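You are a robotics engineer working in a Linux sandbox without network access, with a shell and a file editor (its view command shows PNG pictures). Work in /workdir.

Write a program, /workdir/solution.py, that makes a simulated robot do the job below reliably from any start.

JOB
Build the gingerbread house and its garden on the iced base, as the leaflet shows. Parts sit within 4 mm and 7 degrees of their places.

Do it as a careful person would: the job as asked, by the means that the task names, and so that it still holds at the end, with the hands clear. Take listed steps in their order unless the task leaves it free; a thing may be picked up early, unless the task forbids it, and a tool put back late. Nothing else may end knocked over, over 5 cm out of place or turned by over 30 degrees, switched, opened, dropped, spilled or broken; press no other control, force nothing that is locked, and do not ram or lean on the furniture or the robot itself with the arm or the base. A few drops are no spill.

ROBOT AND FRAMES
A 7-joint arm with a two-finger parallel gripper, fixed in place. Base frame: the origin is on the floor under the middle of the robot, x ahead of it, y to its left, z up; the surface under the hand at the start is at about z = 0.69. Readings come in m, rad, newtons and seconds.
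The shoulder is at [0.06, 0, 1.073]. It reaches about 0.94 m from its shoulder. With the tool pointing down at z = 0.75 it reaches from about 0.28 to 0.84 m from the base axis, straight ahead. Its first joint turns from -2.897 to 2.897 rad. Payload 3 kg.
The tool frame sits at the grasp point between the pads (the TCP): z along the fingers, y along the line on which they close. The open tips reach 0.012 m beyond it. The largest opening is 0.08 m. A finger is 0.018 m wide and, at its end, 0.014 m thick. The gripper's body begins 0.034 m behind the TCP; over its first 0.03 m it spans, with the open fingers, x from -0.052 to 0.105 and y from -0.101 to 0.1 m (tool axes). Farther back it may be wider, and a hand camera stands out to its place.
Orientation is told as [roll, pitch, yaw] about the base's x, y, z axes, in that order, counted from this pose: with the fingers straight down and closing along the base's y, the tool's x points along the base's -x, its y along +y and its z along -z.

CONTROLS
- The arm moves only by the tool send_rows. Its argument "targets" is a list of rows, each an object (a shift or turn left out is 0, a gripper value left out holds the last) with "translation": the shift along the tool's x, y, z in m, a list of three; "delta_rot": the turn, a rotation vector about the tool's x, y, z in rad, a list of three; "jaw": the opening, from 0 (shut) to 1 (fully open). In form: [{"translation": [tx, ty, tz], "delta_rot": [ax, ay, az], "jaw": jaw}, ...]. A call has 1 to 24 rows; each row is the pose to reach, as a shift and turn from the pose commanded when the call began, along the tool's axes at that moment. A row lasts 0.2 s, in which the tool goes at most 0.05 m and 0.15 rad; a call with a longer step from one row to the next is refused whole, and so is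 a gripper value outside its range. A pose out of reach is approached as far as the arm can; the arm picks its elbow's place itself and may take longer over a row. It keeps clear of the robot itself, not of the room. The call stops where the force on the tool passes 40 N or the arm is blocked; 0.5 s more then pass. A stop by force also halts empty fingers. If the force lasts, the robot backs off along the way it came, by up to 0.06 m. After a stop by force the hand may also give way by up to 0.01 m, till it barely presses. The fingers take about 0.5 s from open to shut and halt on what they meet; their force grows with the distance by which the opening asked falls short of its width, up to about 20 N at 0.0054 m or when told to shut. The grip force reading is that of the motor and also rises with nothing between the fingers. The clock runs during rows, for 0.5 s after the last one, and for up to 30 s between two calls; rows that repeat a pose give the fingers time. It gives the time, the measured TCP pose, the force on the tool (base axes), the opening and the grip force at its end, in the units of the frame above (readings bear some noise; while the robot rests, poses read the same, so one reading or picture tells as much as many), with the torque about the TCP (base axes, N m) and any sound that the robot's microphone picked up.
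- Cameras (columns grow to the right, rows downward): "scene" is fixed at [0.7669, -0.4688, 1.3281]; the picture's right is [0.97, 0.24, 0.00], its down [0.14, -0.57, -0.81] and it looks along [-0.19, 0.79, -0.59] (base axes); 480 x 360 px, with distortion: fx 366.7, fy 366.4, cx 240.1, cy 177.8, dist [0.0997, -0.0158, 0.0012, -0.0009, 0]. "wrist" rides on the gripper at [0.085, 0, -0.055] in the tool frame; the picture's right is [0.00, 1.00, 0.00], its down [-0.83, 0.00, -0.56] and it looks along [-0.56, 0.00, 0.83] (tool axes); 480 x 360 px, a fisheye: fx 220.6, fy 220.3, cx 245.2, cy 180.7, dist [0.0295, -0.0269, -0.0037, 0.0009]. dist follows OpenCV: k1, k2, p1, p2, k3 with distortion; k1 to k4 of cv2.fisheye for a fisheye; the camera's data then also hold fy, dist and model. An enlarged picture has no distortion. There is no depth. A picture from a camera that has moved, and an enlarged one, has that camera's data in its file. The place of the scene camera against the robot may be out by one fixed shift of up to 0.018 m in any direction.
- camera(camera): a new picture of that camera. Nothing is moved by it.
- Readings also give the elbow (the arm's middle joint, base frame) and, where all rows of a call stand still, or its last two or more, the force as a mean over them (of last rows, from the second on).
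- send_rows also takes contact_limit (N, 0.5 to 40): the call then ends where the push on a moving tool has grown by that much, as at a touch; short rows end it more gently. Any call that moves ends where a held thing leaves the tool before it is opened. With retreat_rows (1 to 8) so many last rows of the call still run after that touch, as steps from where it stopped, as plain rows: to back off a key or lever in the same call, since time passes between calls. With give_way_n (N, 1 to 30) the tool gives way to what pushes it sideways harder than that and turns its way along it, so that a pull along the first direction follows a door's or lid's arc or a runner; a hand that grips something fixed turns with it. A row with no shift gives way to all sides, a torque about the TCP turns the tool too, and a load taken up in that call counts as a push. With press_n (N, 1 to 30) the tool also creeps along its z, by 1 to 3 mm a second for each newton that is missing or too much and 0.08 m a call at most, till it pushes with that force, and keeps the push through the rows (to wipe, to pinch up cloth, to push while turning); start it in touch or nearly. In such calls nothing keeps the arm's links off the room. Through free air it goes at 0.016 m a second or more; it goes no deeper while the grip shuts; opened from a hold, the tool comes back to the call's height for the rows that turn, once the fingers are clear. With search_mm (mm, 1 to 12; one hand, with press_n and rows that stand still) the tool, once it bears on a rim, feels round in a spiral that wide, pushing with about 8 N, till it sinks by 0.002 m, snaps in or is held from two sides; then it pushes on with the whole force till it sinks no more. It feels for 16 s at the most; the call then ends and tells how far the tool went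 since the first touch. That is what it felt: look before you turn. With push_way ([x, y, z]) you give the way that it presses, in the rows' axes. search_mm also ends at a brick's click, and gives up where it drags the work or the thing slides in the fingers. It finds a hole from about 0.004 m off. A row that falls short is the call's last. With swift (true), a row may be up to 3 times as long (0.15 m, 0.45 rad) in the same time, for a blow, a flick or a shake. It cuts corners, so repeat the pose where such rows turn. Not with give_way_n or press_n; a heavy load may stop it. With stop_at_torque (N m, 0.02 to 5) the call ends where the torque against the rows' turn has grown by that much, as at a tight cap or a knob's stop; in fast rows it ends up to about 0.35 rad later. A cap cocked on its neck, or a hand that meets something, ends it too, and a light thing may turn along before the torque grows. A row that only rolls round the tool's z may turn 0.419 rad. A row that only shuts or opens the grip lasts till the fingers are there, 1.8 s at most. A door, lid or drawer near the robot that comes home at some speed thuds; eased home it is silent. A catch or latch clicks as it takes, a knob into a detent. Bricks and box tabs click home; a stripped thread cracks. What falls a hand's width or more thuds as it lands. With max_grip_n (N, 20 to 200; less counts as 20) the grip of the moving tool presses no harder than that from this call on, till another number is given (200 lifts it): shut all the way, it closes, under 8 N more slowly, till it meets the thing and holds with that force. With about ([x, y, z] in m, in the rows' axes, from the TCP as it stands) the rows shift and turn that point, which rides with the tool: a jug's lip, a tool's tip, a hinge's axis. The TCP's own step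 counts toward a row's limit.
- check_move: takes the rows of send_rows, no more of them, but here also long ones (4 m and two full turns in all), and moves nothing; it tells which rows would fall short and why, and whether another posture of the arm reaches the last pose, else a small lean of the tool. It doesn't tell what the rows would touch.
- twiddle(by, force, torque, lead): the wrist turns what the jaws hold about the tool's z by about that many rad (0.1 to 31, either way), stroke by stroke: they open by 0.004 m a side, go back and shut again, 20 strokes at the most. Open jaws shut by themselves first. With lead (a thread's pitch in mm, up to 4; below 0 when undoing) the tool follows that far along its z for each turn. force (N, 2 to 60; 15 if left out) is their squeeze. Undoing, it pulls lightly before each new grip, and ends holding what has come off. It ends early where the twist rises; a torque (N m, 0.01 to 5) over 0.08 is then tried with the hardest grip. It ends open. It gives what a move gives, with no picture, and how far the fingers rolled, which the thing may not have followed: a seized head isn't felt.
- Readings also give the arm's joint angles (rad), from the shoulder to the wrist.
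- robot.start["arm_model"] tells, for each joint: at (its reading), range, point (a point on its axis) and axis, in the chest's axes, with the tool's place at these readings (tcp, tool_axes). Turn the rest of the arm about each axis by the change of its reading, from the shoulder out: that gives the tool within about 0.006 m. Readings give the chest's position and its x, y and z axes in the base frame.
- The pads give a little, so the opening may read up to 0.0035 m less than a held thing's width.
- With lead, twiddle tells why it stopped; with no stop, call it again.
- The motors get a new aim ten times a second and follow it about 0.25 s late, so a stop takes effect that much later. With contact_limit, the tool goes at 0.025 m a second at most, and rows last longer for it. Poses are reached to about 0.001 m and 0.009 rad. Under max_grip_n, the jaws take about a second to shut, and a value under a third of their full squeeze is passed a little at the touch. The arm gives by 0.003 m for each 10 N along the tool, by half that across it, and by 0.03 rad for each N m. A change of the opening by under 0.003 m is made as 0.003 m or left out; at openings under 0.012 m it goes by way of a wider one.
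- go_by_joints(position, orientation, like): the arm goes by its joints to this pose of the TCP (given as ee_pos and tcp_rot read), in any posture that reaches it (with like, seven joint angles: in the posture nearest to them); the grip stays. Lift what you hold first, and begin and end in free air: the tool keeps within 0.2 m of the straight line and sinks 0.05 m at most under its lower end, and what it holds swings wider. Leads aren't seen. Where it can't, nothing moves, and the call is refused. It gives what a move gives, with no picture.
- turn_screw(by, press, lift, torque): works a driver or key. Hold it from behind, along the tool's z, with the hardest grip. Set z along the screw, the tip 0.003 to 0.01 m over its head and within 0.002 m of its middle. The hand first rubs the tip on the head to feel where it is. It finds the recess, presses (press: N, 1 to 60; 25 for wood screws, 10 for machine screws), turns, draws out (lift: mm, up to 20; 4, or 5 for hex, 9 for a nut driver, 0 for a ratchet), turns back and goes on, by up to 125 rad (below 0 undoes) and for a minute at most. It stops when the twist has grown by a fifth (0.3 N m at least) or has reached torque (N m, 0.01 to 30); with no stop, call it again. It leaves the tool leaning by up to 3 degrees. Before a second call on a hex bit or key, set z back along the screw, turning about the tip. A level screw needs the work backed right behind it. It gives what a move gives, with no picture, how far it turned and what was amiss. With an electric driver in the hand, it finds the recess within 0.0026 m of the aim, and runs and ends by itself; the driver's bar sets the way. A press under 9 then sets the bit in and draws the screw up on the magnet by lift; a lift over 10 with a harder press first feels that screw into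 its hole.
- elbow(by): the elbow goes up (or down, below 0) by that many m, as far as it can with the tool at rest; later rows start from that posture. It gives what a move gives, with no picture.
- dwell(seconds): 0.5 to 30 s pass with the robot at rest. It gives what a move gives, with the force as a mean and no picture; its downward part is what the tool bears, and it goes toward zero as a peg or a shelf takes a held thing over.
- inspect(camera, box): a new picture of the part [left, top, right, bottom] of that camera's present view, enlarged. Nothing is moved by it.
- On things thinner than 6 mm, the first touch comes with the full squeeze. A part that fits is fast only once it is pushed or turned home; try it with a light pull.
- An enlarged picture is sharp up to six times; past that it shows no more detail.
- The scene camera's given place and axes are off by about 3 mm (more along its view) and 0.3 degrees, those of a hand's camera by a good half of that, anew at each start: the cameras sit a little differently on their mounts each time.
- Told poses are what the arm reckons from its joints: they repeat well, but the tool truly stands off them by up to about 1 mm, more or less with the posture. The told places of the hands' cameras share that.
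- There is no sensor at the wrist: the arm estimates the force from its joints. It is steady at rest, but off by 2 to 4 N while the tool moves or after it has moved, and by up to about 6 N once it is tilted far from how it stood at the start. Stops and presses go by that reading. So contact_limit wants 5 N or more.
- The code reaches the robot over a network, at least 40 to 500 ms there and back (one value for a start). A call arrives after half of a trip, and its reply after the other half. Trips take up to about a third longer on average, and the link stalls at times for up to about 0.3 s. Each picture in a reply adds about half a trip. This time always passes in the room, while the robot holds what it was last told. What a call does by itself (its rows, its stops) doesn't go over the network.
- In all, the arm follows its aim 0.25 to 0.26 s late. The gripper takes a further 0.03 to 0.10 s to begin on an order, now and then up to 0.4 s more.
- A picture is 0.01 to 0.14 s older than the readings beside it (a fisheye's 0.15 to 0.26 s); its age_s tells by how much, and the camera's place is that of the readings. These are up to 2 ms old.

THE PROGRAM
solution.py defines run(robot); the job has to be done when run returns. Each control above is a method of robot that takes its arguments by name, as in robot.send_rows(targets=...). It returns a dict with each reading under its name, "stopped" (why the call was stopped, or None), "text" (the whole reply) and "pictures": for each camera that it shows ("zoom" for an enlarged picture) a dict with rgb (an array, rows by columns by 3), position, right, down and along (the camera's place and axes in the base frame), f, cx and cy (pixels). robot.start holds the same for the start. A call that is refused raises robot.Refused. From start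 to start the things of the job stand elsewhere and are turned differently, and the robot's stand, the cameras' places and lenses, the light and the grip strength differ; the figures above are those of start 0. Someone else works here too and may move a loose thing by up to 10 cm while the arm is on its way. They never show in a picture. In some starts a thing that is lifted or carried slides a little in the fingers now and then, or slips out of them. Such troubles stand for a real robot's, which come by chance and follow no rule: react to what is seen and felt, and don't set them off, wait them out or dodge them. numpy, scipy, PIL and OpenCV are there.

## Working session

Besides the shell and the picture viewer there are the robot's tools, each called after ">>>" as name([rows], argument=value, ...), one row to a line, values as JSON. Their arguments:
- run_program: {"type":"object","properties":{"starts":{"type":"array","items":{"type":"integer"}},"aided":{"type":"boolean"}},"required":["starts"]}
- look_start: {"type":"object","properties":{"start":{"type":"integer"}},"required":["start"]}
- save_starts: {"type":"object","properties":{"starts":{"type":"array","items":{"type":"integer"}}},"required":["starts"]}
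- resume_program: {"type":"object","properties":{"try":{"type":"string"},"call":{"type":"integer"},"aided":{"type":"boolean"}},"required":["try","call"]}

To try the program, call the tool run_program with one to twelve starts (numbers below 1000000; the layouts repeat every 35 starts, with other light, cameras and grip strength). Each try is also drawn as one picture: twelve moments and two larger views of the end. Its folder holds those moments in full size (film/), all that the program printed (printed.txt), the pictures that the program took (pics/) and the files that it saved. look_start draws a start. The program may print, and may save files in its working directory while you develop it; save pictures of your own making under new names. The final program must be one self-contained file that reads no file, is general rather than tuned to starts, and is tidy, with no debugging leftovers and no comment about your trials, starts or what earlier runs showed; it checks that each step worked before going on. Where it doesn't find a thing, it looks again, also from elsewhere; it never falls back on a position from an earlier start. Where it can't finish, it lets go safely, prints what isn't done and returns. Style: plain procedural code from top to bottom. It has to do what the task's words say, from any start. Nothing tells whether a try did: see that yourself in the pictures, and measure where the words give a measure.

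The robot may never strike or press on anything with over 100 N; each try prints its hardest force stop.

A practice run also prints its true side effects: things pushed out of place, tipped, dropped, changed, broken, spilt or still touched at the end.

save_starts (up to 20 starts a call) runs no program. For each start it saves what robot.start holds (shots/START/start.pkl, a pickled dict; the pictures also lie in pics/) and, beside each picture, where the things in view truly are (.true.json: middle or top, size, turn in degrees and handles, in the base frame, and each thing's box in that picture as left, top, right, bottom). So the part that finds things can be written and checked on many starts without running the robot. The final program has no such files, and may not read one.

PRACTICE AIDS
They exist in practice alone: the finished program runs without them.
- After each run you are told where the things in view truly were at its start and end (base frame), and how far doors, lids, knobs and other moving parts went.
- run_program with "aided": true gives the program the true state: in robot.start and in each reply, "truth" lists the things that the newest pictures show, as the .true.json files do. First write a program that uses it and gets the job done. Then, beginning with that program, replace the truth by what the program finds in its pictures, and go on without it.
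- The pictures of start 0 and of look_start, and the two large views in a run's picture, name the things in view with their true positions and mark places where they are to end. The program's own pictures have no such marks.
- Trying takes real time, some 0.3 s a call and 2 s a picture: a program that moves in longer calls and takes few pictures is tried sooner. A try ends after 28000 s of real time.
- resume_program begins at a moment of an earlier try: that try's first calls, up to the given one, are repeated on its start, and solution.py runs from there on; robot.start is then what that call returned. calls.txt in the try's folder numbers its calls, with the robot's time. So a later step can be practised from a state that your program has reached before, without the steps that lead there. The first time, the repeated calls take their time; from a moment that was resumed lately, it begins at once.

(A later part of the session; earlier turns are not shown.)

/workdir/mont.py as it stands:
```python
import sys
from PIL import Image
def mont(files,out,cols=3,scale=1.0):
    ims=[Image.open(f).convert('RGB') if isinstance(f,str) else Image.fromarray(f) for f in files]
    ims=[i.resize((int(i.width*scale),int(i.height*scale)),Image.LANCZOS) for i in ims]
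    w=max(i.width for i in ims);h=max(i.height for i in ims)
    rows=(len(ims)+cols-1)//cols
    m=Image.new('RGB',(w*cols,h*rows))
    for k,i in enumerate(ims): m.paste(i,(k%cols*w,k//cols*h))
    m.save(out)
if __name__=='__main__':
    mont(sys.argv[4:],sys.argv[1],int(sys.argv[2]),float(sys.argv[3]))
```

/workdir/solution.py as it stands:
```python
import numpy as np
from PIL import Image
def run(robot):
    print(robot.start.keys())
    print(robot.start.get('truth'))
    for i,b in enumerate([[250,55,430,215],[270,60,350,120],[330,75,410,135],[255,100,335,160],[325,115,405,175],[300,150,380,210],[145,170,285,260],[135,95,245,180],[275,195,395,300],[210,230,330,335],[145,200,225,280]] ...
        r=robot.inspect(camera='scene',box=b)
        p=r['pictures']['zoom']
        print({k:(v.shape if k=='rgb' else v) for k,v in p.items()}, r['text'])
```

View /workdir/pics/a.png

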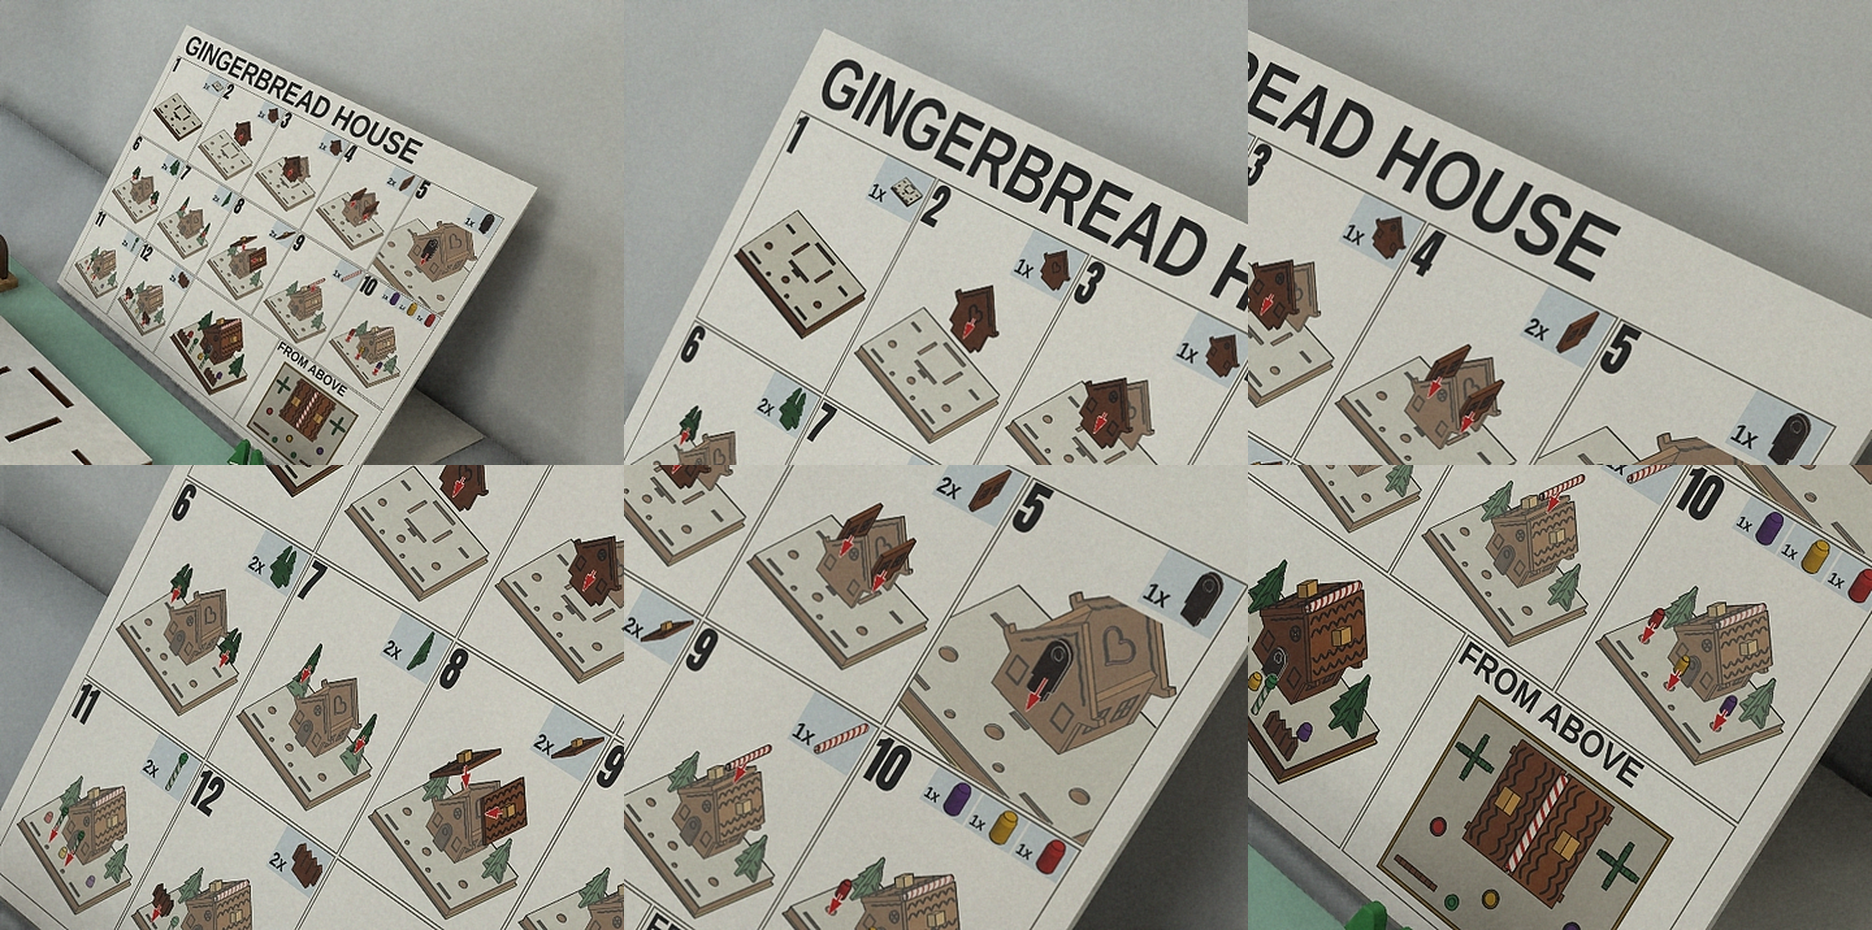

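View /workdir/pics/b.png

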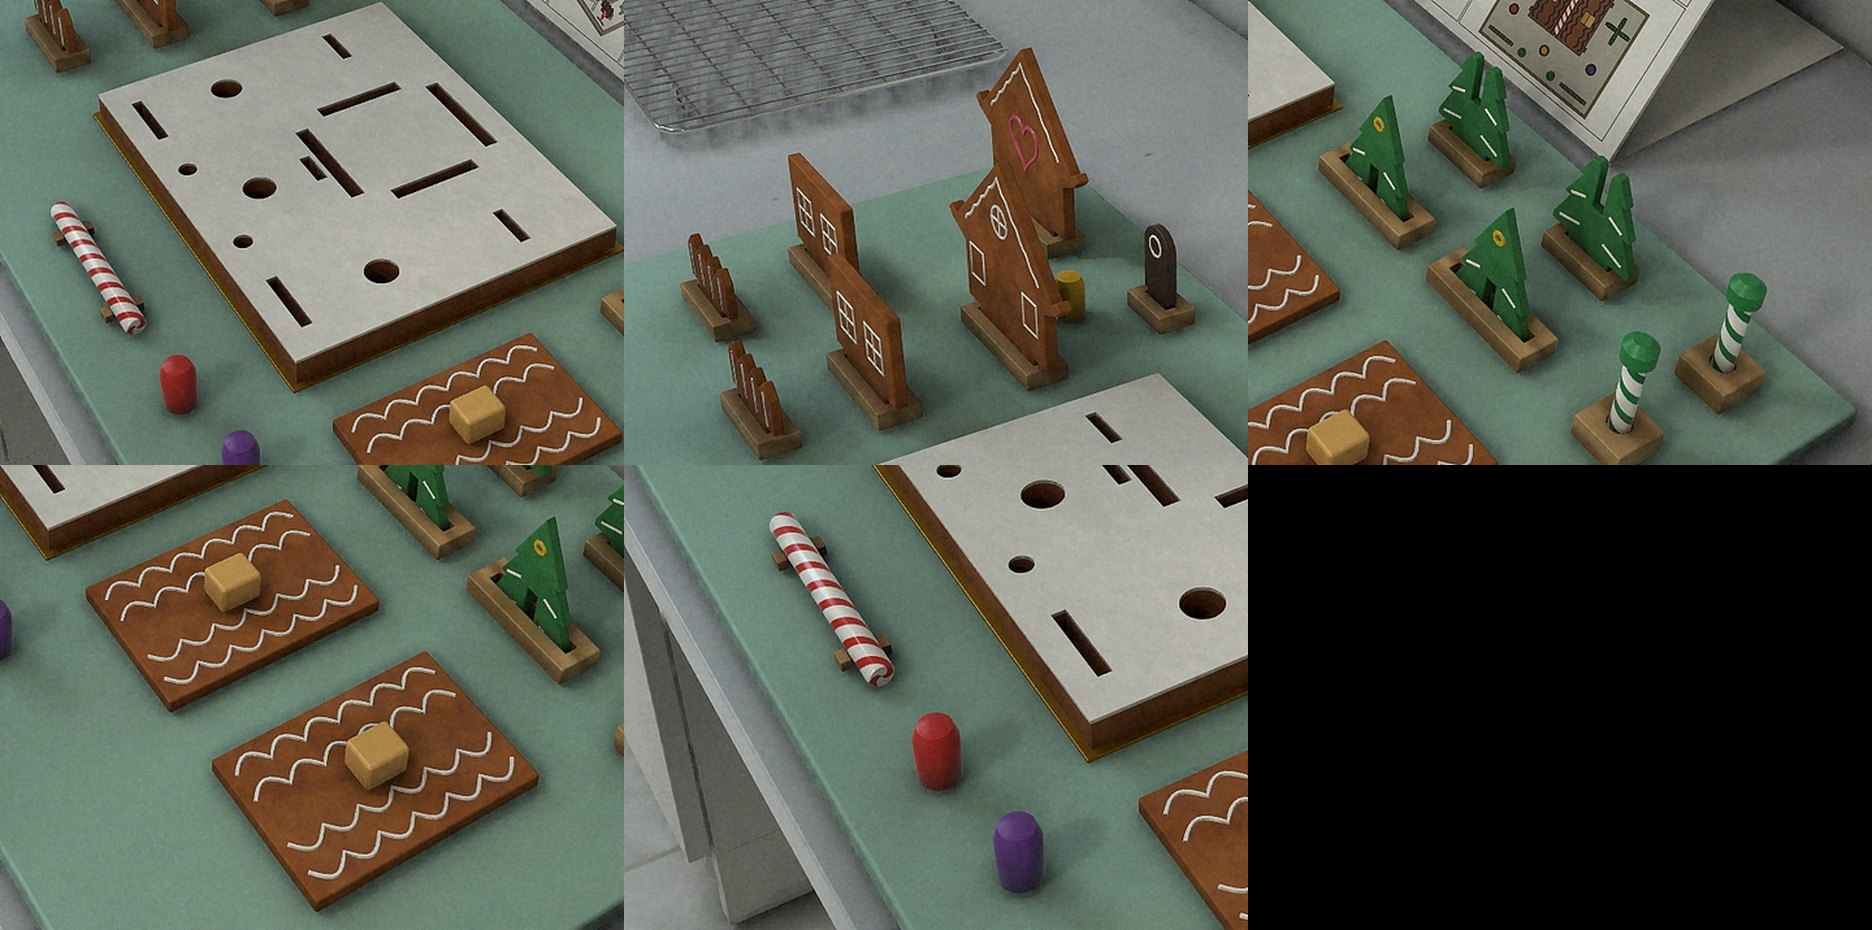

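View /workdir/runs/003_start0/film.png

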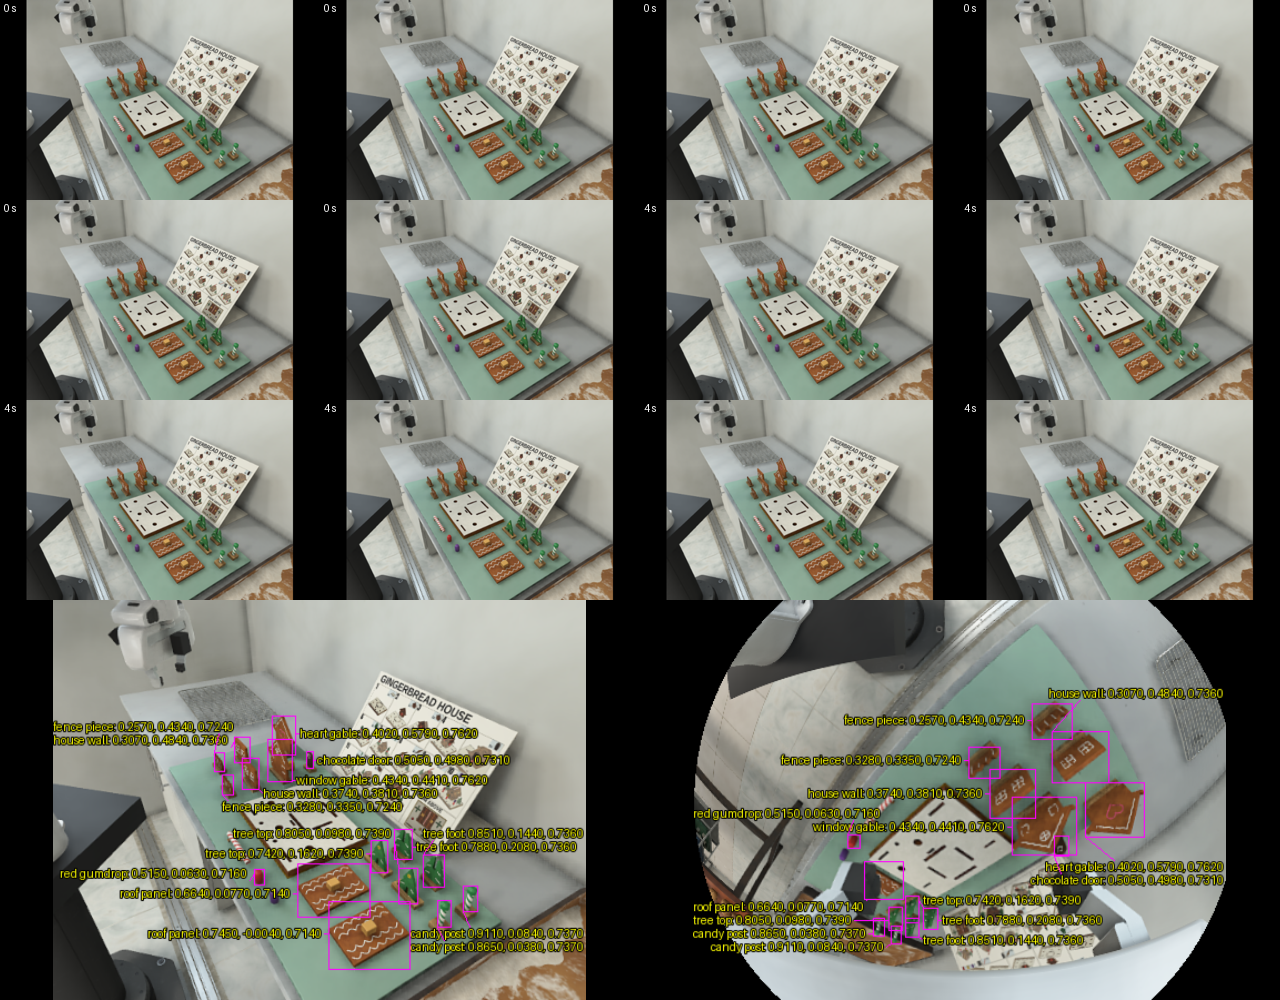

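```bash
cd /workdir; cat > lay.py <<'E'
import json,numpy as np,pickle
for s in range(20):
    T={}
    L=[]
    for c in ['scene','wrist']:
        for t in json.load(open(f'shots/{s}/pics/000_{c}.true.json'))['things']:
            k=(t['name'],tuple(t['centre']))
            T[k]=t
    ts=list(T.values())
    g=[t for t in ts if t['name']=='heart gable'][0]
    a=np.radians(g['yaw']);R=np.array([[np.cos(a),-np.sin(a)],[np.sin(a),np.cos(a)]])
    d=pickle.load(open(f'shots/{s}/start.pkl','rb'))
    print(s,g['centre'],g['yaw'],d['ee_pos'],d['chest position'],np.round(d['pictures']['scene']['position'],2))
    print('   ',' '.join(f"{''.join(w[:2] for w in t['name'].split())}({(R.T@(np.array(t['centre'][:2])-g['centre'][:2])*1000)[0]:.0f},{(R.T@(np.array(t['centre'][:2])-g['centre'][:2])*1000)[1]:.0f}{'' if t['yaw']==g['yaw'] else ',Y%.1f'%(t['yaw']-g['yaw'])})" for t in sorted(ts,key=lambda t:(t['name'],(R.T@np.array(t['centre'][:2]))[0]))))
    for t in ts:
        if t['name'] not in ['heart gable','window gable','house wall','fence piece','tree foot','chocolate door','tree top','candy post','roof panel','red gumdrop']: print('      ',t)
E
python3 lay.py
```

```text
0 [0.402, 0.579, 0.762] -45.0 [0.2504, 0.3077, 1.0187] [-0.0001, 0.0, 1.0731] [ 0.77 -0.47  1.33]
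    capo(710,10) capo(710,-55) chdo(130,16) fepi(-0,-205) fepi(120,-225) hega(0,0) howa(-0,-134) howa(120,-160) regu(445,-285) ropa(540,-170) ropa(655,-170) trfo(535,11) trfo(625,10) trto(535,-54) trto(625,-55) wiga(120,-75)
1 [0.594, 0.025, 0.762] -90.0 [0.2048, -0.3223, 1.0324] [0.0001, 0.0, 1.0728] [ 0.09 -0.78  1.53]
    capo(710,10) capo(710,-55) chdo(130,15) fepi(-0,-205) fepi(120,-225) hega(0,0) howa(-0,-135) howa(120,-160) regu(445,-285) ropa(540,-170) ropa(655,-170) trfo(535,10) trfo(625,10) trto(535,-55) trto(625,-55) wiga(120,-75)
2 [0.367, 0.544, 0.762] -45.0 [0.1437, 0.5247, 0.9928] [-0.0, 0.0, 1.0729] [ 0.65 -0.37  1.53]
    capo(710,10) capo(710,-55) chdo(129,15) fepi(0,-205) fepi(120,-225) hega(0,0) howa(0,-136) howa(120,-160) regu(445,-285) ropa(540,-170) ropa(655,-170) trfo(535,10) trfo(625,10) trto(535,-55) trto(625,-55) wiga(120,-75)
3 [0.367, 0.615, 0.762] -45.0 [0.3933, 0.2839, 0.9809] [0.0001, -0.0, 1.0729] [ 0.55 -0.43  1.4 ]
    capo(710,10) capo(710,-55) chdo(130,14) fepi(0,-205) fepi(120,-225) hega(0,0) howa(-0,-136) howa(120,-160) regu(445,-286) ropa(540,-170) ropa(655,-170) trfo(535,9) trfo(625,10) trto(535,-56) trto(625,-55) wiga(120,-75)
4 [0.594, 0.075, 0.762] -90.0 [0.3532, -0.3319, 0.9463] [0.0001, -0.0, 1.0729] [ 0.08 -0.41  2.04]
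    capo(710,10) capo(710,-55) chdo(130,15) fepi(-0,-205) fepi(120,-225) hega(0,0) howa(-0,-135) howa(120,-160) regu(445,-285) ropa(540,-170) ropa(655,-170) trfo(535,10) trfo(625,10) trto(535,-55) trto(625,-55) wiga(120,-75)
5 [0.402, 0.579, 0.762] -45.0 [0.4389, 0.1278, 0.9548] [0.0, 0.0001, 1.0731] [-0.05  0.57  1.45]
    capo(710,10) capo(710,-55) chdo(130,16) fepi(-0,-205) fepi(120,-225) hega(0,0) howa(-0,-134) howa(120,-160) regu(445,-285) ropa(540,-170) ropa(655,-170) trfo(535,11) trfo(625,10) trto(535,-54) trto(625,-55) wiga(120,-75)
6 [0.367, 0.544, 0.762] -45.0 [0.5326, 0.0238, 0.9606] [-0.0001, 0.0, 1.0729] [-0.05  0.44  1.53]
    capo(710,10) capo(710,-55) chdo(129,15) fepi(0,-205) fepi(120,-225) hega(0,0) howa(0,-136) howa(120,-160) regu(445,-285) ropa(540,-170) ropa(655,-170) trfo(535,10) trfo(625,10) trto(535,-55) trto(625,-55) wiga(120,-75)
7 [0.594, 0.075, 0.762] -90.0 [0.5166, 0.1563, 0.9892] [-0.0001, 0.0, 1.073] [ 0.03 -0.72  1.5 ]
    capo(710,10) capo(710,-55) chdo(130,15) fepi(-0,-205) fepi(120,-225) hega(0,0) howa(-0,-135) howa(120,-160) regu(445,-285) ropa(540,-170) ropa(655,-170) trfo(535,10) trfo(625,10) trto(535,-55) trto(625,-55) wiga(120,-75)
8 [0.438, 0.473, 0.762] -45.0 [0.5226, 0.0725, 0.9458] [-0.0001, 0.0002, 1.073] [ 0.79 -0.83  1.6 ]
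    capo(710,10) capo(710,-55) chdo(129,15) fepi(-0,-205) fepi(120,-226) hega(0,0) howa(-1,-135) howa(120,-161) regu(445,-285) ropa(540,-170) ropa(655,-170) trfo(535,10) trfo(625,10) trto(535,-55) trto(625,-55) wiga(120,-76)
9 [0.508, -0.332, 0.762] -135.0 [-0.1362, -0.4558, 0.9929] [-0.0001, -0.0, 1.073] [0.35 0.16 1.48]
    capo(710,10) capo(710,-55) chdo(129,15) fepi(-0,-205) fepi(120,-226) hega(0,0) howa(-1,-135) howa(120,-161) regu(445,-285) ropa(540,-170) ropa(655,-170) trfo(535,10) trfo(624,11) trto(535,-55) trto(624,-54) wiga(119,-75)
10 [0.402, 0.579, 0.762] -45.0 [0.4634, -0.0988, 1.0245] [0.0, -0.0, 1.0728] [-0.01  0.47  1.56]
    capo(710,10) capo(710,-55) chdo(130,16) fepi(-0,-205) fepi(120,-225) hega(0,0) howa(-0,-134) howa(120,-160) regu(445,-285) ropa(540,-170) ropa(655,-170) trfo(535,11) trfo(625,10) trto(535,-54) trto(625,-55) wiga(120,-75)
11 [0.402, 0.65, 0.762] -45.0 [0.432, 0.3556, 0.9532] [-0.0002, 0.0001, 1.073] [ 0.61 -0.42  1.36]
    capo(710,10) capo(710,-55) chdo(130,16) fepi(-0,-205) fepi(120,-225) hega(0,0) howa(1,-135) howa(120,-160) regu(445,-285) ropa(540,-170) ropa(655,-170) trfo(535,11) trfo(625,10) trto(535,-54) trto(625,-55) wiga(120,-75)
12 [0.332, 0.721, 0.762] -45.0 [0.1373, 0.4582, 0.9477] [-0.0001, 0.0001, 1.073] [ 0.49 -0.47  1.75]
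    capo(710,10) capo(710,-55) chdo(130,14) fepi(-0,-205) fepi(120,-226) hega(0,0) howa(-0,-136) howa(120,-161) regu(445,-286) ropa(540,-171) ropa(655,-170) trfo(535,9) trfo(625,10) trto(535,-56) trto(625,-55) wiga(120,-76)
13 [0.438, 0.544, 0.762] -45.0 [0.3579, 0.3147, 1.0498] [0.0002, 0.0002, 1.0729] [ 0.83 -0.5   1.33]
    capo(710,10) capo(710,-55) chdo(130,14) fepi(-0,-205) fepi(120,-226) hega(0,0) howa(0,-136) howa(120,-161) regu(445,-285) ropa(540,-170) ropa(655,-170) trfo(535,10) trfo(625,10) trto(535,-55) trto(625,-55) wiga(120,-75)
14 [0.402, 0.579, 0.762] -45.0 [0.4264, 0.1225, 1.0128] [-0.0001, -0.0001, 1.0731] [-0.32  0.5   1.75]
    capo(710,10) capo(710,-55) chdo(130,16) fepi(-0,-205) fepi(120,-225) hega(0,0) howa(-0,-134) howa(120,-160) regu(445,-285) ropa(540,-170) ropa(655,-170) trfo(535,11) trfo(625,10) trto(535,-54) trto(625,-55) wiga(120,-75)
15 [0.402, 0.579, 0.762] -45.0 [0.459, 0.164, 1.0177] [0.0002, 0.0001, 1.0731] [-0.53  0.4   1.48]
    capo(710,10) capo(710,-55) chdo(130,16) fepi(-0,-205) fepi(120,-225) hega(0,0) howa(-0,-134) howa(120,-160) regu(445,-285) ropa(540,-170) ropa(655,-170) trfo(535,11) trfo(625,10) trto(535,-54) trto(625,-55) wiga(120,-75)
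16 [0.402, 0.579, 0.762] -45.0 [0.4547, 0.0689, 0.9693] [0.0, -0.0, 1.073] [-0.34  0.65  1.64]
    capo(710,10) capo(710,-55) chdo(130,16) fepi(-0,-205) fepi(120,-225) hega(0,0) howa(-0,-134) howa(120,-160) regu(445,-285) ropa(540,-170) ropa(655,-170) trfo(535,11) trfo(625,10) trto(535,-54) trto(625,-55) wiga(120,-75)
17 [0.402, 0.508, 0.762] -45.0 [0.4191, 0.3599, 0.9424] [-0.0002, 0.0001, 1.073] [ 0.62 -0.42  1.51]
    capo(709,11) capo(710,-54) chdo(130,16) fepi(-1,-204) fepi(120,-224) hega(0,0) howa(-0,-134) howa(120,-160) regu(445,-285) ropa(540,-170) ropa(655,-170) trfo(535,11) trfo(624,11) trto(535,-54) trto(624,-54) wiga(120,-74)
18 [0.332, 0.579, 0.762] -45.0 [0.1861, 0.4839, 1.0364] [-0.0001, 0.0, 1.073] [ 0.57 -0.37  1.5 ]
    capo(710,10) capo(710,-55) chdo(129,15) fepi(-0,-205) fepi(120,-226) hega(0,0) howa(-1,-135) howa(120,-161) regu(445,-285) ropa(540,-170) ropa(655,-170) trfo(535,10) trfo(625,10) trto(535,-55) trto(625,-55) wiga(120,-76)
19 [0.19, 0.721, 0.762] -45.0 [0.2055, 0.4781, 1.0215] [-0.0002, -0.0001, 1.0731] [ 0.52 -0.61  1.56]
    capo(710,10) capo(710,-55) chdo(131,15) fepi(-0,-205) fepi(120,-225) hega(0,0) howa(1,-135) howa(120,-160) regu(445,-286) ropa(540,-170) ropa(655,-170) trfo(536,10) trfo(625,10) trto(536,-55) trto(625,-55) wiga(120,-75)
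```

```bash
mkdir -p /workdir/dev; cd /workdir; cat > dev/head0.py <<'E'
import numpy as np, time, pickle
from scipy.spatial.transform import Rotation as Rot
R0=np.diag([-1.,1,-1])
def rz(a): return Rot.from_euler('z',a).as_matrix()
def rx(a): return Rot.from_euler('x',a).as_matrix()
def ry(a): return Rot.from_euler('y',a).as_matrix()
def pose(r): return np.array(r['ee_pos']),Rot.from_euler('xyz',r['tcp_rot']).as_matrix()@R0
S={}
LOG=[]
def goto(robot,p,R,jaw=None,step=0.045,astep=0.13,**kw):
    while True:
        p0,Rc=S['p'],S['R']
        d=Rc.T@(p-p0); w=Rot.from_matrix(Rc.T@R).as_rotvec()
        n=max(1,int(np.ceil(max(np.linalg.norm(d)/step,np.linalg.norm(w)/astep))))
        m=min(n,23)
        rows=[dict(translation=(d*k/n).tolist(),delta_rot=(w*k/n).tolist()) for k in range(1,m+1)]
        rows.append(dict(rows[-1]))
        if jaw is not None:
            for q in rows:q['jaw']=jaw
        t=time.time()
        r=robot.send_rows(targets=rows,**kw)
        S['p']=p0+Rc@d*m/n;S['R']=Rc@Rot.from_rotvec(w*m/n).as_matrix()
        pm,Rm=pose(r)
        print('goto',np.round(pm,4),'err',np.round((pm-S['p'])*1000,2),np.round(Rot.from_matrix(Rm@S['R'].T).as_rotvec(),4),r['stopped'],list(r.get('pictures',{})),'%.1fs'%(time.time()-t),r['time_s'],r['force'],r['joint angles'])
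        if m==n or r['stopped']: return r
E
cat dev/head0.py > solution.py; cat >> solution.py <<'E'
def run(robot):
    S['p'],S['R']=pose(robot.start)
    print(S['R'],robot.start['arm_model']['tool_axes'])
    g=[t for t in robot.start['truth'] if t['name']=='heart gable'][0]
    K=rz(np.radians(g['yaw']));O=np.array([*g['centre'][:2],0.702])
    def view(target,dist,yaw,pitch):
        # camera looks at target; pitch = angle of optical axis from straight down
        Rt=K@rz(yaw)@ry(np.radians(34.2)-pitch)@R0
        al=Rt@np.array([-0.563,0,0.826])
        c=O+K@np.array(target)-al*dist
        r=goto(robot,c-Rt@np.array([0.085,0,-0.055]),Rt)
        return r
    def shot(name,box=None):
        t=time.time()
        r=robot.camera(camera='wrist') if box is None else robot.inspect(camera='wrist',box=box)
        p=list(r['pictures'].values())[0]
        LOG.append((name,p,pose(r) if 'ee_pos' in r else None))
        print(name,time.time()-t,r.keys())
    r=view([0.34,-0.13,0.02],0.36,np.pi/2,np.radians(10));print(r['text'])
    shot('top')
    shot('topz',[145,105,345,255])
    for b in [[165,120,245,180],[245,120,325,180],[165,180,245,240],[245,180,325,240]]: shot('topq',b)
    r=view([0.34,0.13,0.12],0.36,np.pi/2,np.radians(55))
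    shot('leaf')
    for x in [115,200,285]:
        for y in [90,150,210]: shot('leafq',[x,y,x+92,y+69])
    pickle.dump(LOG,open('log.pkl','wb'))
E
```

```text
(no output)
```

>>> run_program(starts=[0], aided=true)

```text
start 0: the program ran to its end; ended at 10 s after 18 calls; force stops 0; side effects: none; picture: runs/004_start0/film.png
truly, at the start (base frame, m): heart gable middle [0.402, 0.579, 0.762], turned -45.0 degrees; window gable middle [0.434, 0.441, 0.762], turned -45.0 degrees; house wall middle [0.307, 0.484, 0.736], turned -45.0 degrees; fence piece middle [0.257, 0.434, 0.724], turned -45.0 degrees; tree foot middle [0.788, 0.208, 0.736], turned -45.0 degrees; house wall middle [0.374, 0.381, 0.736], turned -45.0 degrees; fence piece middle [0.328, 0.335, 0.724], turned -45.0 degrees; tree foot middle [0.851, 0.144, 0.736], turned -45.0 degrees; chocolate door middle [0.505, 0.498, 0.731], turned -45.0 degrees; tree top middle [0.742, 0.162, 0.739], turned -45.0 degrees; candy post middle [0.911, 0.084, 0.737], turned -45.0 degrees; roof panel middle [0.664, 0.077, 0.714], turned -45.0 degrees; tree top middle [0.805, 0.098, 0.739], turned -45.0 degrees; candy post middle [0.865, 0.038, 0.737], turned -45.0 degrees; roof panel middle [0.745, -0.004, 0.714], turned -45.0 degrees; red gumdrop middle [0.515, 0.063, 0.716], turned -45.0 degrees
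truly, at the end (base frame, m): heart gable middle [0.402, 0.579, 0.762], turned -45.0 degrees; window gable middle [0.434, 0.441, 0.762], turned -45.0 degrees; house wall middle [0.307, 0.484, 0.736], turned -45.0 degrees; fence piece middle [0.257, 0.434, 0.724], turned -45.0 degrees; tree foot middle [0.788, 0.208, 0.736], turned -45.0 degrees; house wall middle [0.374, 0.381, 0.736], turned -45.0 degrees; fence piece middle [0.328, 0.335, 0.724], turned -45.0 degrees; tree foot middle [0.851, 0.144, 0.736], turned -45.0 degrees; chocolate door middle [0.505, 0.498, 0.731], turned -45.0 degrees; tree top middle [0.742, 0.162, 0.739], turned -45.0 degrees; candy post middle [0.911, 0.084, 0.737], turned -45.0 degrees; roof panel middle [0.664, 0.077, 0.714], turned -45.0 degrees; tree top middle [0.805, 0.098, 0.739], turned -45.0 degrees; candy post middle [0.865, 0.038, 0.737], turned -45.0 degrees; roof panel middle [0.745, -0.004, 0.714], turned -45.0 degrees; red gumdrop middle [0.515, 0.063, 0.716], turned -45.0 degrees
.2
ee_pos: [0.5449, 0.2407, 0.991]
tcp_rot: [0.002, 0.419, 0.784]
force: [-0.5, -2.0, -0.9]
ft_torque: [0.05, 0.1, -0.14]
width: 0.08
grasp_force: 0.0
joint angles: [0.784, 0.314, -0.312, 1.836, -0.031, 1.407, -0.305]
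elbow: [0.1999, 0.104, 1.349]
joints allow a turn about the tool's z of: [2.443, -3.316]
chest position: [0.0, 0.0, 1.0731]
chest axes: [[1.0, -0.0001, 0.0], [0.0001, 1.0, 0.0], [0.0, 0.0, 1.0]]
top 1.7093150615692139 dict_keys(['stopped', 'text', 'taken', 'truth', 'pictures'])
topz 1.6262619495391846 dict_keys(['stopped', 'text', '2.15 times; it has an f, cx and cy of its own', 'truth', 'pictures'])
topq 1.3421556949615479 dict_keys(['stopped', 'text', '5.61 times; it has an f, cx and cy of its own', 'truth', 'pictures'])
topq 1.3167014122009277 dict_keys(['stopped', 'text', '5.61 times; it has an f, cx and cy of its own', 'truth', 'pictures'])
topq 1.2224178314208984 dict_keys(['stopped', 'text', '5.62 times; it has an f, cx and cy of its own', 'truth', 'pictures'])
topq 1.496380090713501 dict_keys(['stopped', 'text', '5.61 times; it has an f, cx and cy of its own', 'truth', 'pictures'])
goto [0.5958 0.2912 1.0067] err [ 0.11 -0.66 -0.08] [-0.0049  0.0022  0.0009] None [] 2.8s 6.6 [0.3, -1.5, 1.3] [0.737, 0.133, -0.246, 2.194, 0.279, 0.49, -0.515]
leaf 1.9866223335266113 dict_keys(['stopped', 'text', 'taken', 'truth', 'pictures'])
leafq 1.280271291732788 dict_keys(['stopped', 'text', '4.06 times; it has an f, cx and cy of its own', 'truth', 'pictures'])
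leafq 1.2928440570831299 dict_keys(['stopped', 'text', '4.37 times; it has an f, cx and cy of its own', 'truth', 'pictures'])
leafq 1.2372241020202637 dict_keys(['stopped', 'text', '4.00 times; it has an f, cx and cy of its own', 'truth', 'pictures'])
leafq 1.305570363998413 dict_keys(['stopped', 'text', '4.87 times; it has an f, cx and cy of its own', 'truth', 'pictures'])
leafq 1.3317623138427734 dict_keys(['stopped', 'text', '5.09 times; it has an f, cx and cy of its own', 'truth', 'pictures'])
leafq 1.4047870635986328 dict_keys(['stopped', 'text', '4.82 times; it has an f, cx and cy of its own', 'truth', 'pictures'])
leafq 1.4738035202026367 dict_keys(['stopped', 'text', '4.03 times; it has an f, cx and cy of its own', 'truth', 'pictures'])
leafq 1.2265357971191406 dict_keys(['stopped', 'text', '4.35 times; it has an f, cx and cy of its own', 'truth', 'pictures'])
leafq 1.120894432067871 dict_keys(['stopped', 'text', '3.97 times; it has an f, cx and cy of its own', 'truth', 'pictures'])
```

```bash
cd /workdir; d=$(ls -d runs/* | tail -1); ls $d $d/pics; cat $d/printed.txt; cat $d/calls.txt
```

```text
runs/004_start0:
calls.txt
film
film.png
log.pkl
pics
printed.txt
solution.py

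runs/004_start0/pics:
000_scene.json
000_scene.png
000_wrist.json
000_wrist.png
002_wrist.json
002_wrist.png
003_zoom.json
003_zoom.png
004_zoom.json
004_zoom.png
005_zoom.json
005_zoom.png
006_zoom.json
006_zoom.png
007_zoom.json
007_zoom.png
010_wrist.json
010_wrist.png
011_zoom.json
011_zoom.png
012_zoom.json
012_zoom.png
013_zoom.json
013_zoom.png
014_zoom.json
014_zoom.png
015_zoom.json
015_zoom.png
016_zoom.json
016_zoom.png
017_zoom.json
017_zoom.png
018_zoom.json
018_zoom.png
019_zoom.json
019_zoom.png
[[-9.99996000e-01 -1.99999867e-03  1.99999467e-03]
 [-1.99999467e-03  9.99998000e-01  3.99999467e-06]
 [-1.99999867e-03  4.23516474e-22 -9.99998000e-01]] [[-1.0, -0.0014, -0.0023], [-0.0014, 1.0, 0.0002], [0.0023, 0.0002, -1.0]]
goto [0.5449 0.2407 0.991 ] err [ 0.06 -0.31 -0.3 ] [ 0.0037 -0.0011 -0.0022] None [] 2.8s 2.2 [-0.5, -2.0, -0.9] [0.784, 0.314, -0.312, 1.836, -0.031, 1.407, -0.305]
time_s: 2.2
ee_pos: [0.5449, 0.2407, 0.991]
tcp_rot: [0.002, 0.419, 0.784]
force: [-0.5, -2.0, -0.9]
ft_torque: [0.05, 0.1, -0.14]
width: 0.08
grasp_force: 0.0
joint angles: [0.784, 0.314, -0.312, 1.836, -0.031, 1.407, -0.305]
elbow: [0.1999, 0.104, 1.349]
joints allow a turn about the tool's z of: [2.443, -3.316]
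chest position: [0.0, 0.0, 1.0731]
chest axes: [[1.0, -0.0001, 0.0], [0.0001, 1.0, 0.0], [0.0, 0.0, 1.0]]
top 1.7093150615692139 dict_keys(['stopped', 'text', 'taken', 'truth', 'pictures'])
topz 1.6262619495391846 dict_keys(['stopped', 'text', '2.15 times; it has an f, cx and cy of its own', 'truth', 'pictures'])
topq 1.3421556949615479 dict_keys(['stopped', 'text', '5.61 times; it has an f, cx and cy of its own', 'truth', 'pictures'])
topq 1.3167014122009277 dict_keys(['stopped', 'text', '5.61 times; it has an f, cx and cy of its own', 'truth', 'pictures'])
topq 1.2224178314208984 dict_keys(['stopped', 'text', '5.62 times; it has an f, cx and cy of its own', 'truth', 'pictures'])
topq 1.496380090713501 dict_keys(['stopped', 'text', '5.61 times; it has an f, cx and cy of its own', 'truth', 'pictures'])
goto [0.5958 0.2912 1.0067] err [ 0.11 -0.66 -0.08] [-0.0049  0.0022  0.0009] None [] 2.8s 6.6 [0.3, -1.5, 1.3] [0.737, 0.133, -0.246, 2.194, 0.279, 0.49, -0.515]
leaf 1.9866223335266113 dict_keys(['stopped', 'text', 'taken', 'truth', 'pictures'])
leafq 1.280271291732788 dict_keys(['stopped', 'text', '4.06 times; it has an f, cx and cy of its own', 'truth', 'pictures'])
leafq 1.2928440570831299 dict_keys(['stopped', 'text', '4.37 times; it has an f, cx and cy of its own', 'truth', 'pictures'])
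leafq 1.2372241020202637 dict_keys(['stopped', 'text', '4.00 times; it has an f, cx and cy of its own', 'truth', 'pictures'])
leafq 1.305570363998413 dict_keys(['stopped', 'text', '4.87 times; it has an f, cx and cy of its own', 'truth', 'pictures'])
leafq 1.3317623138427734 dict_keys(['stopped', 'text', '5.09 times; it has an f, cx and cy of its own', 'truth', 'pictures'])
leafq 1.4047870635986328 dict_keys(['stopped', 'text', '4.82 times; it has an f, cx and cy of its own', 'truth', 'pictures'])
leafq 1.4738035202026367 dict_keys(['stopped', 'text', '4.03 times; it has an f, cx and cy of its own', 'truth', 'pictures'])
leafq 1.2265357971191406 dict_keys(['stopped', 'text', '4.35 times; it has an f, cx and cy of its own', 'truth', 'pictures'])
leafq 1.120894432067871 dict_keys(['stopped', 'text', '3.97 times; it has an f, cx and cy of its own', 'truth', 'pictures'])
1 2.2 s send_rows
2 2.4 s camera
3 2.7 s inspect
4 3.0 s inspect
5 3.4 s inspect
6 3.7 s inspect
7 4.2 s inspect
8 6.6 s send_rows
9 6.8 s camera
10 7.1 s inspect
11 7.4 s inspect
12 7.7 s inspect
13 8.0 s inspect
14 8.3 s inspect
15 8.6 s inspect
16 8.9 s inspect
17 9.2 s inspect
18 9.6 s inspect
```

```bash
cd /workdir; d=runs/004_start0/pics; python3 mont.py pics/a.png 3 1.3 $d/00[2-7]_*.png; python3 mont.py pics/b.png 3 1.3 $d/011_zoom.png $d/014_zoom.png $d/017_zoom.png $d/012_zoom.png $d/015_zoom.png $d/018_zoom.png $d/013_zoom.png $d/016_zoom.png $d/019_zoom.png; cat $d/002_wrist.json $d/003_zoom.json $d/004_zoom.json
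```

```text
{"position": [0.5054, 0.2013, 1.076], "right": [-0.705, 0.7092, 0.0026], "down": [0.6983, 0.6935, 0.1774], "along": [0.124, 0.1268, -0.9842], "f": 220.6, "cx": 245.2, "cy": 180.7, "fy": 220.3, "dist": [0.0295, -0.0269, -0.0037, 0.0009], "model": "fisheye", "age_s": 0.239}{"position": [0.5052, 0.2014, 1.0761], "right": [-0.7049, 0.7093, 0.0022], "down": [0.6983, 0.6934, 0.1779], "along": [0.1246, 0.127, -0.9841], "f": 475.1, "cx": 240.4, "cy": 241.7, "age_s": 0.248}{"position": [0.5052, 0.2014, 1.0761], "right": [-0.7048, 0.7094, 0.0023], "down": [0.6984, 0.6932, 0.1781], "along": [0.1247, 0.1271, -0.984], "f": 1237.7, "cx": 481.3, "cy": 424.2, "age_s": 0.258}
```

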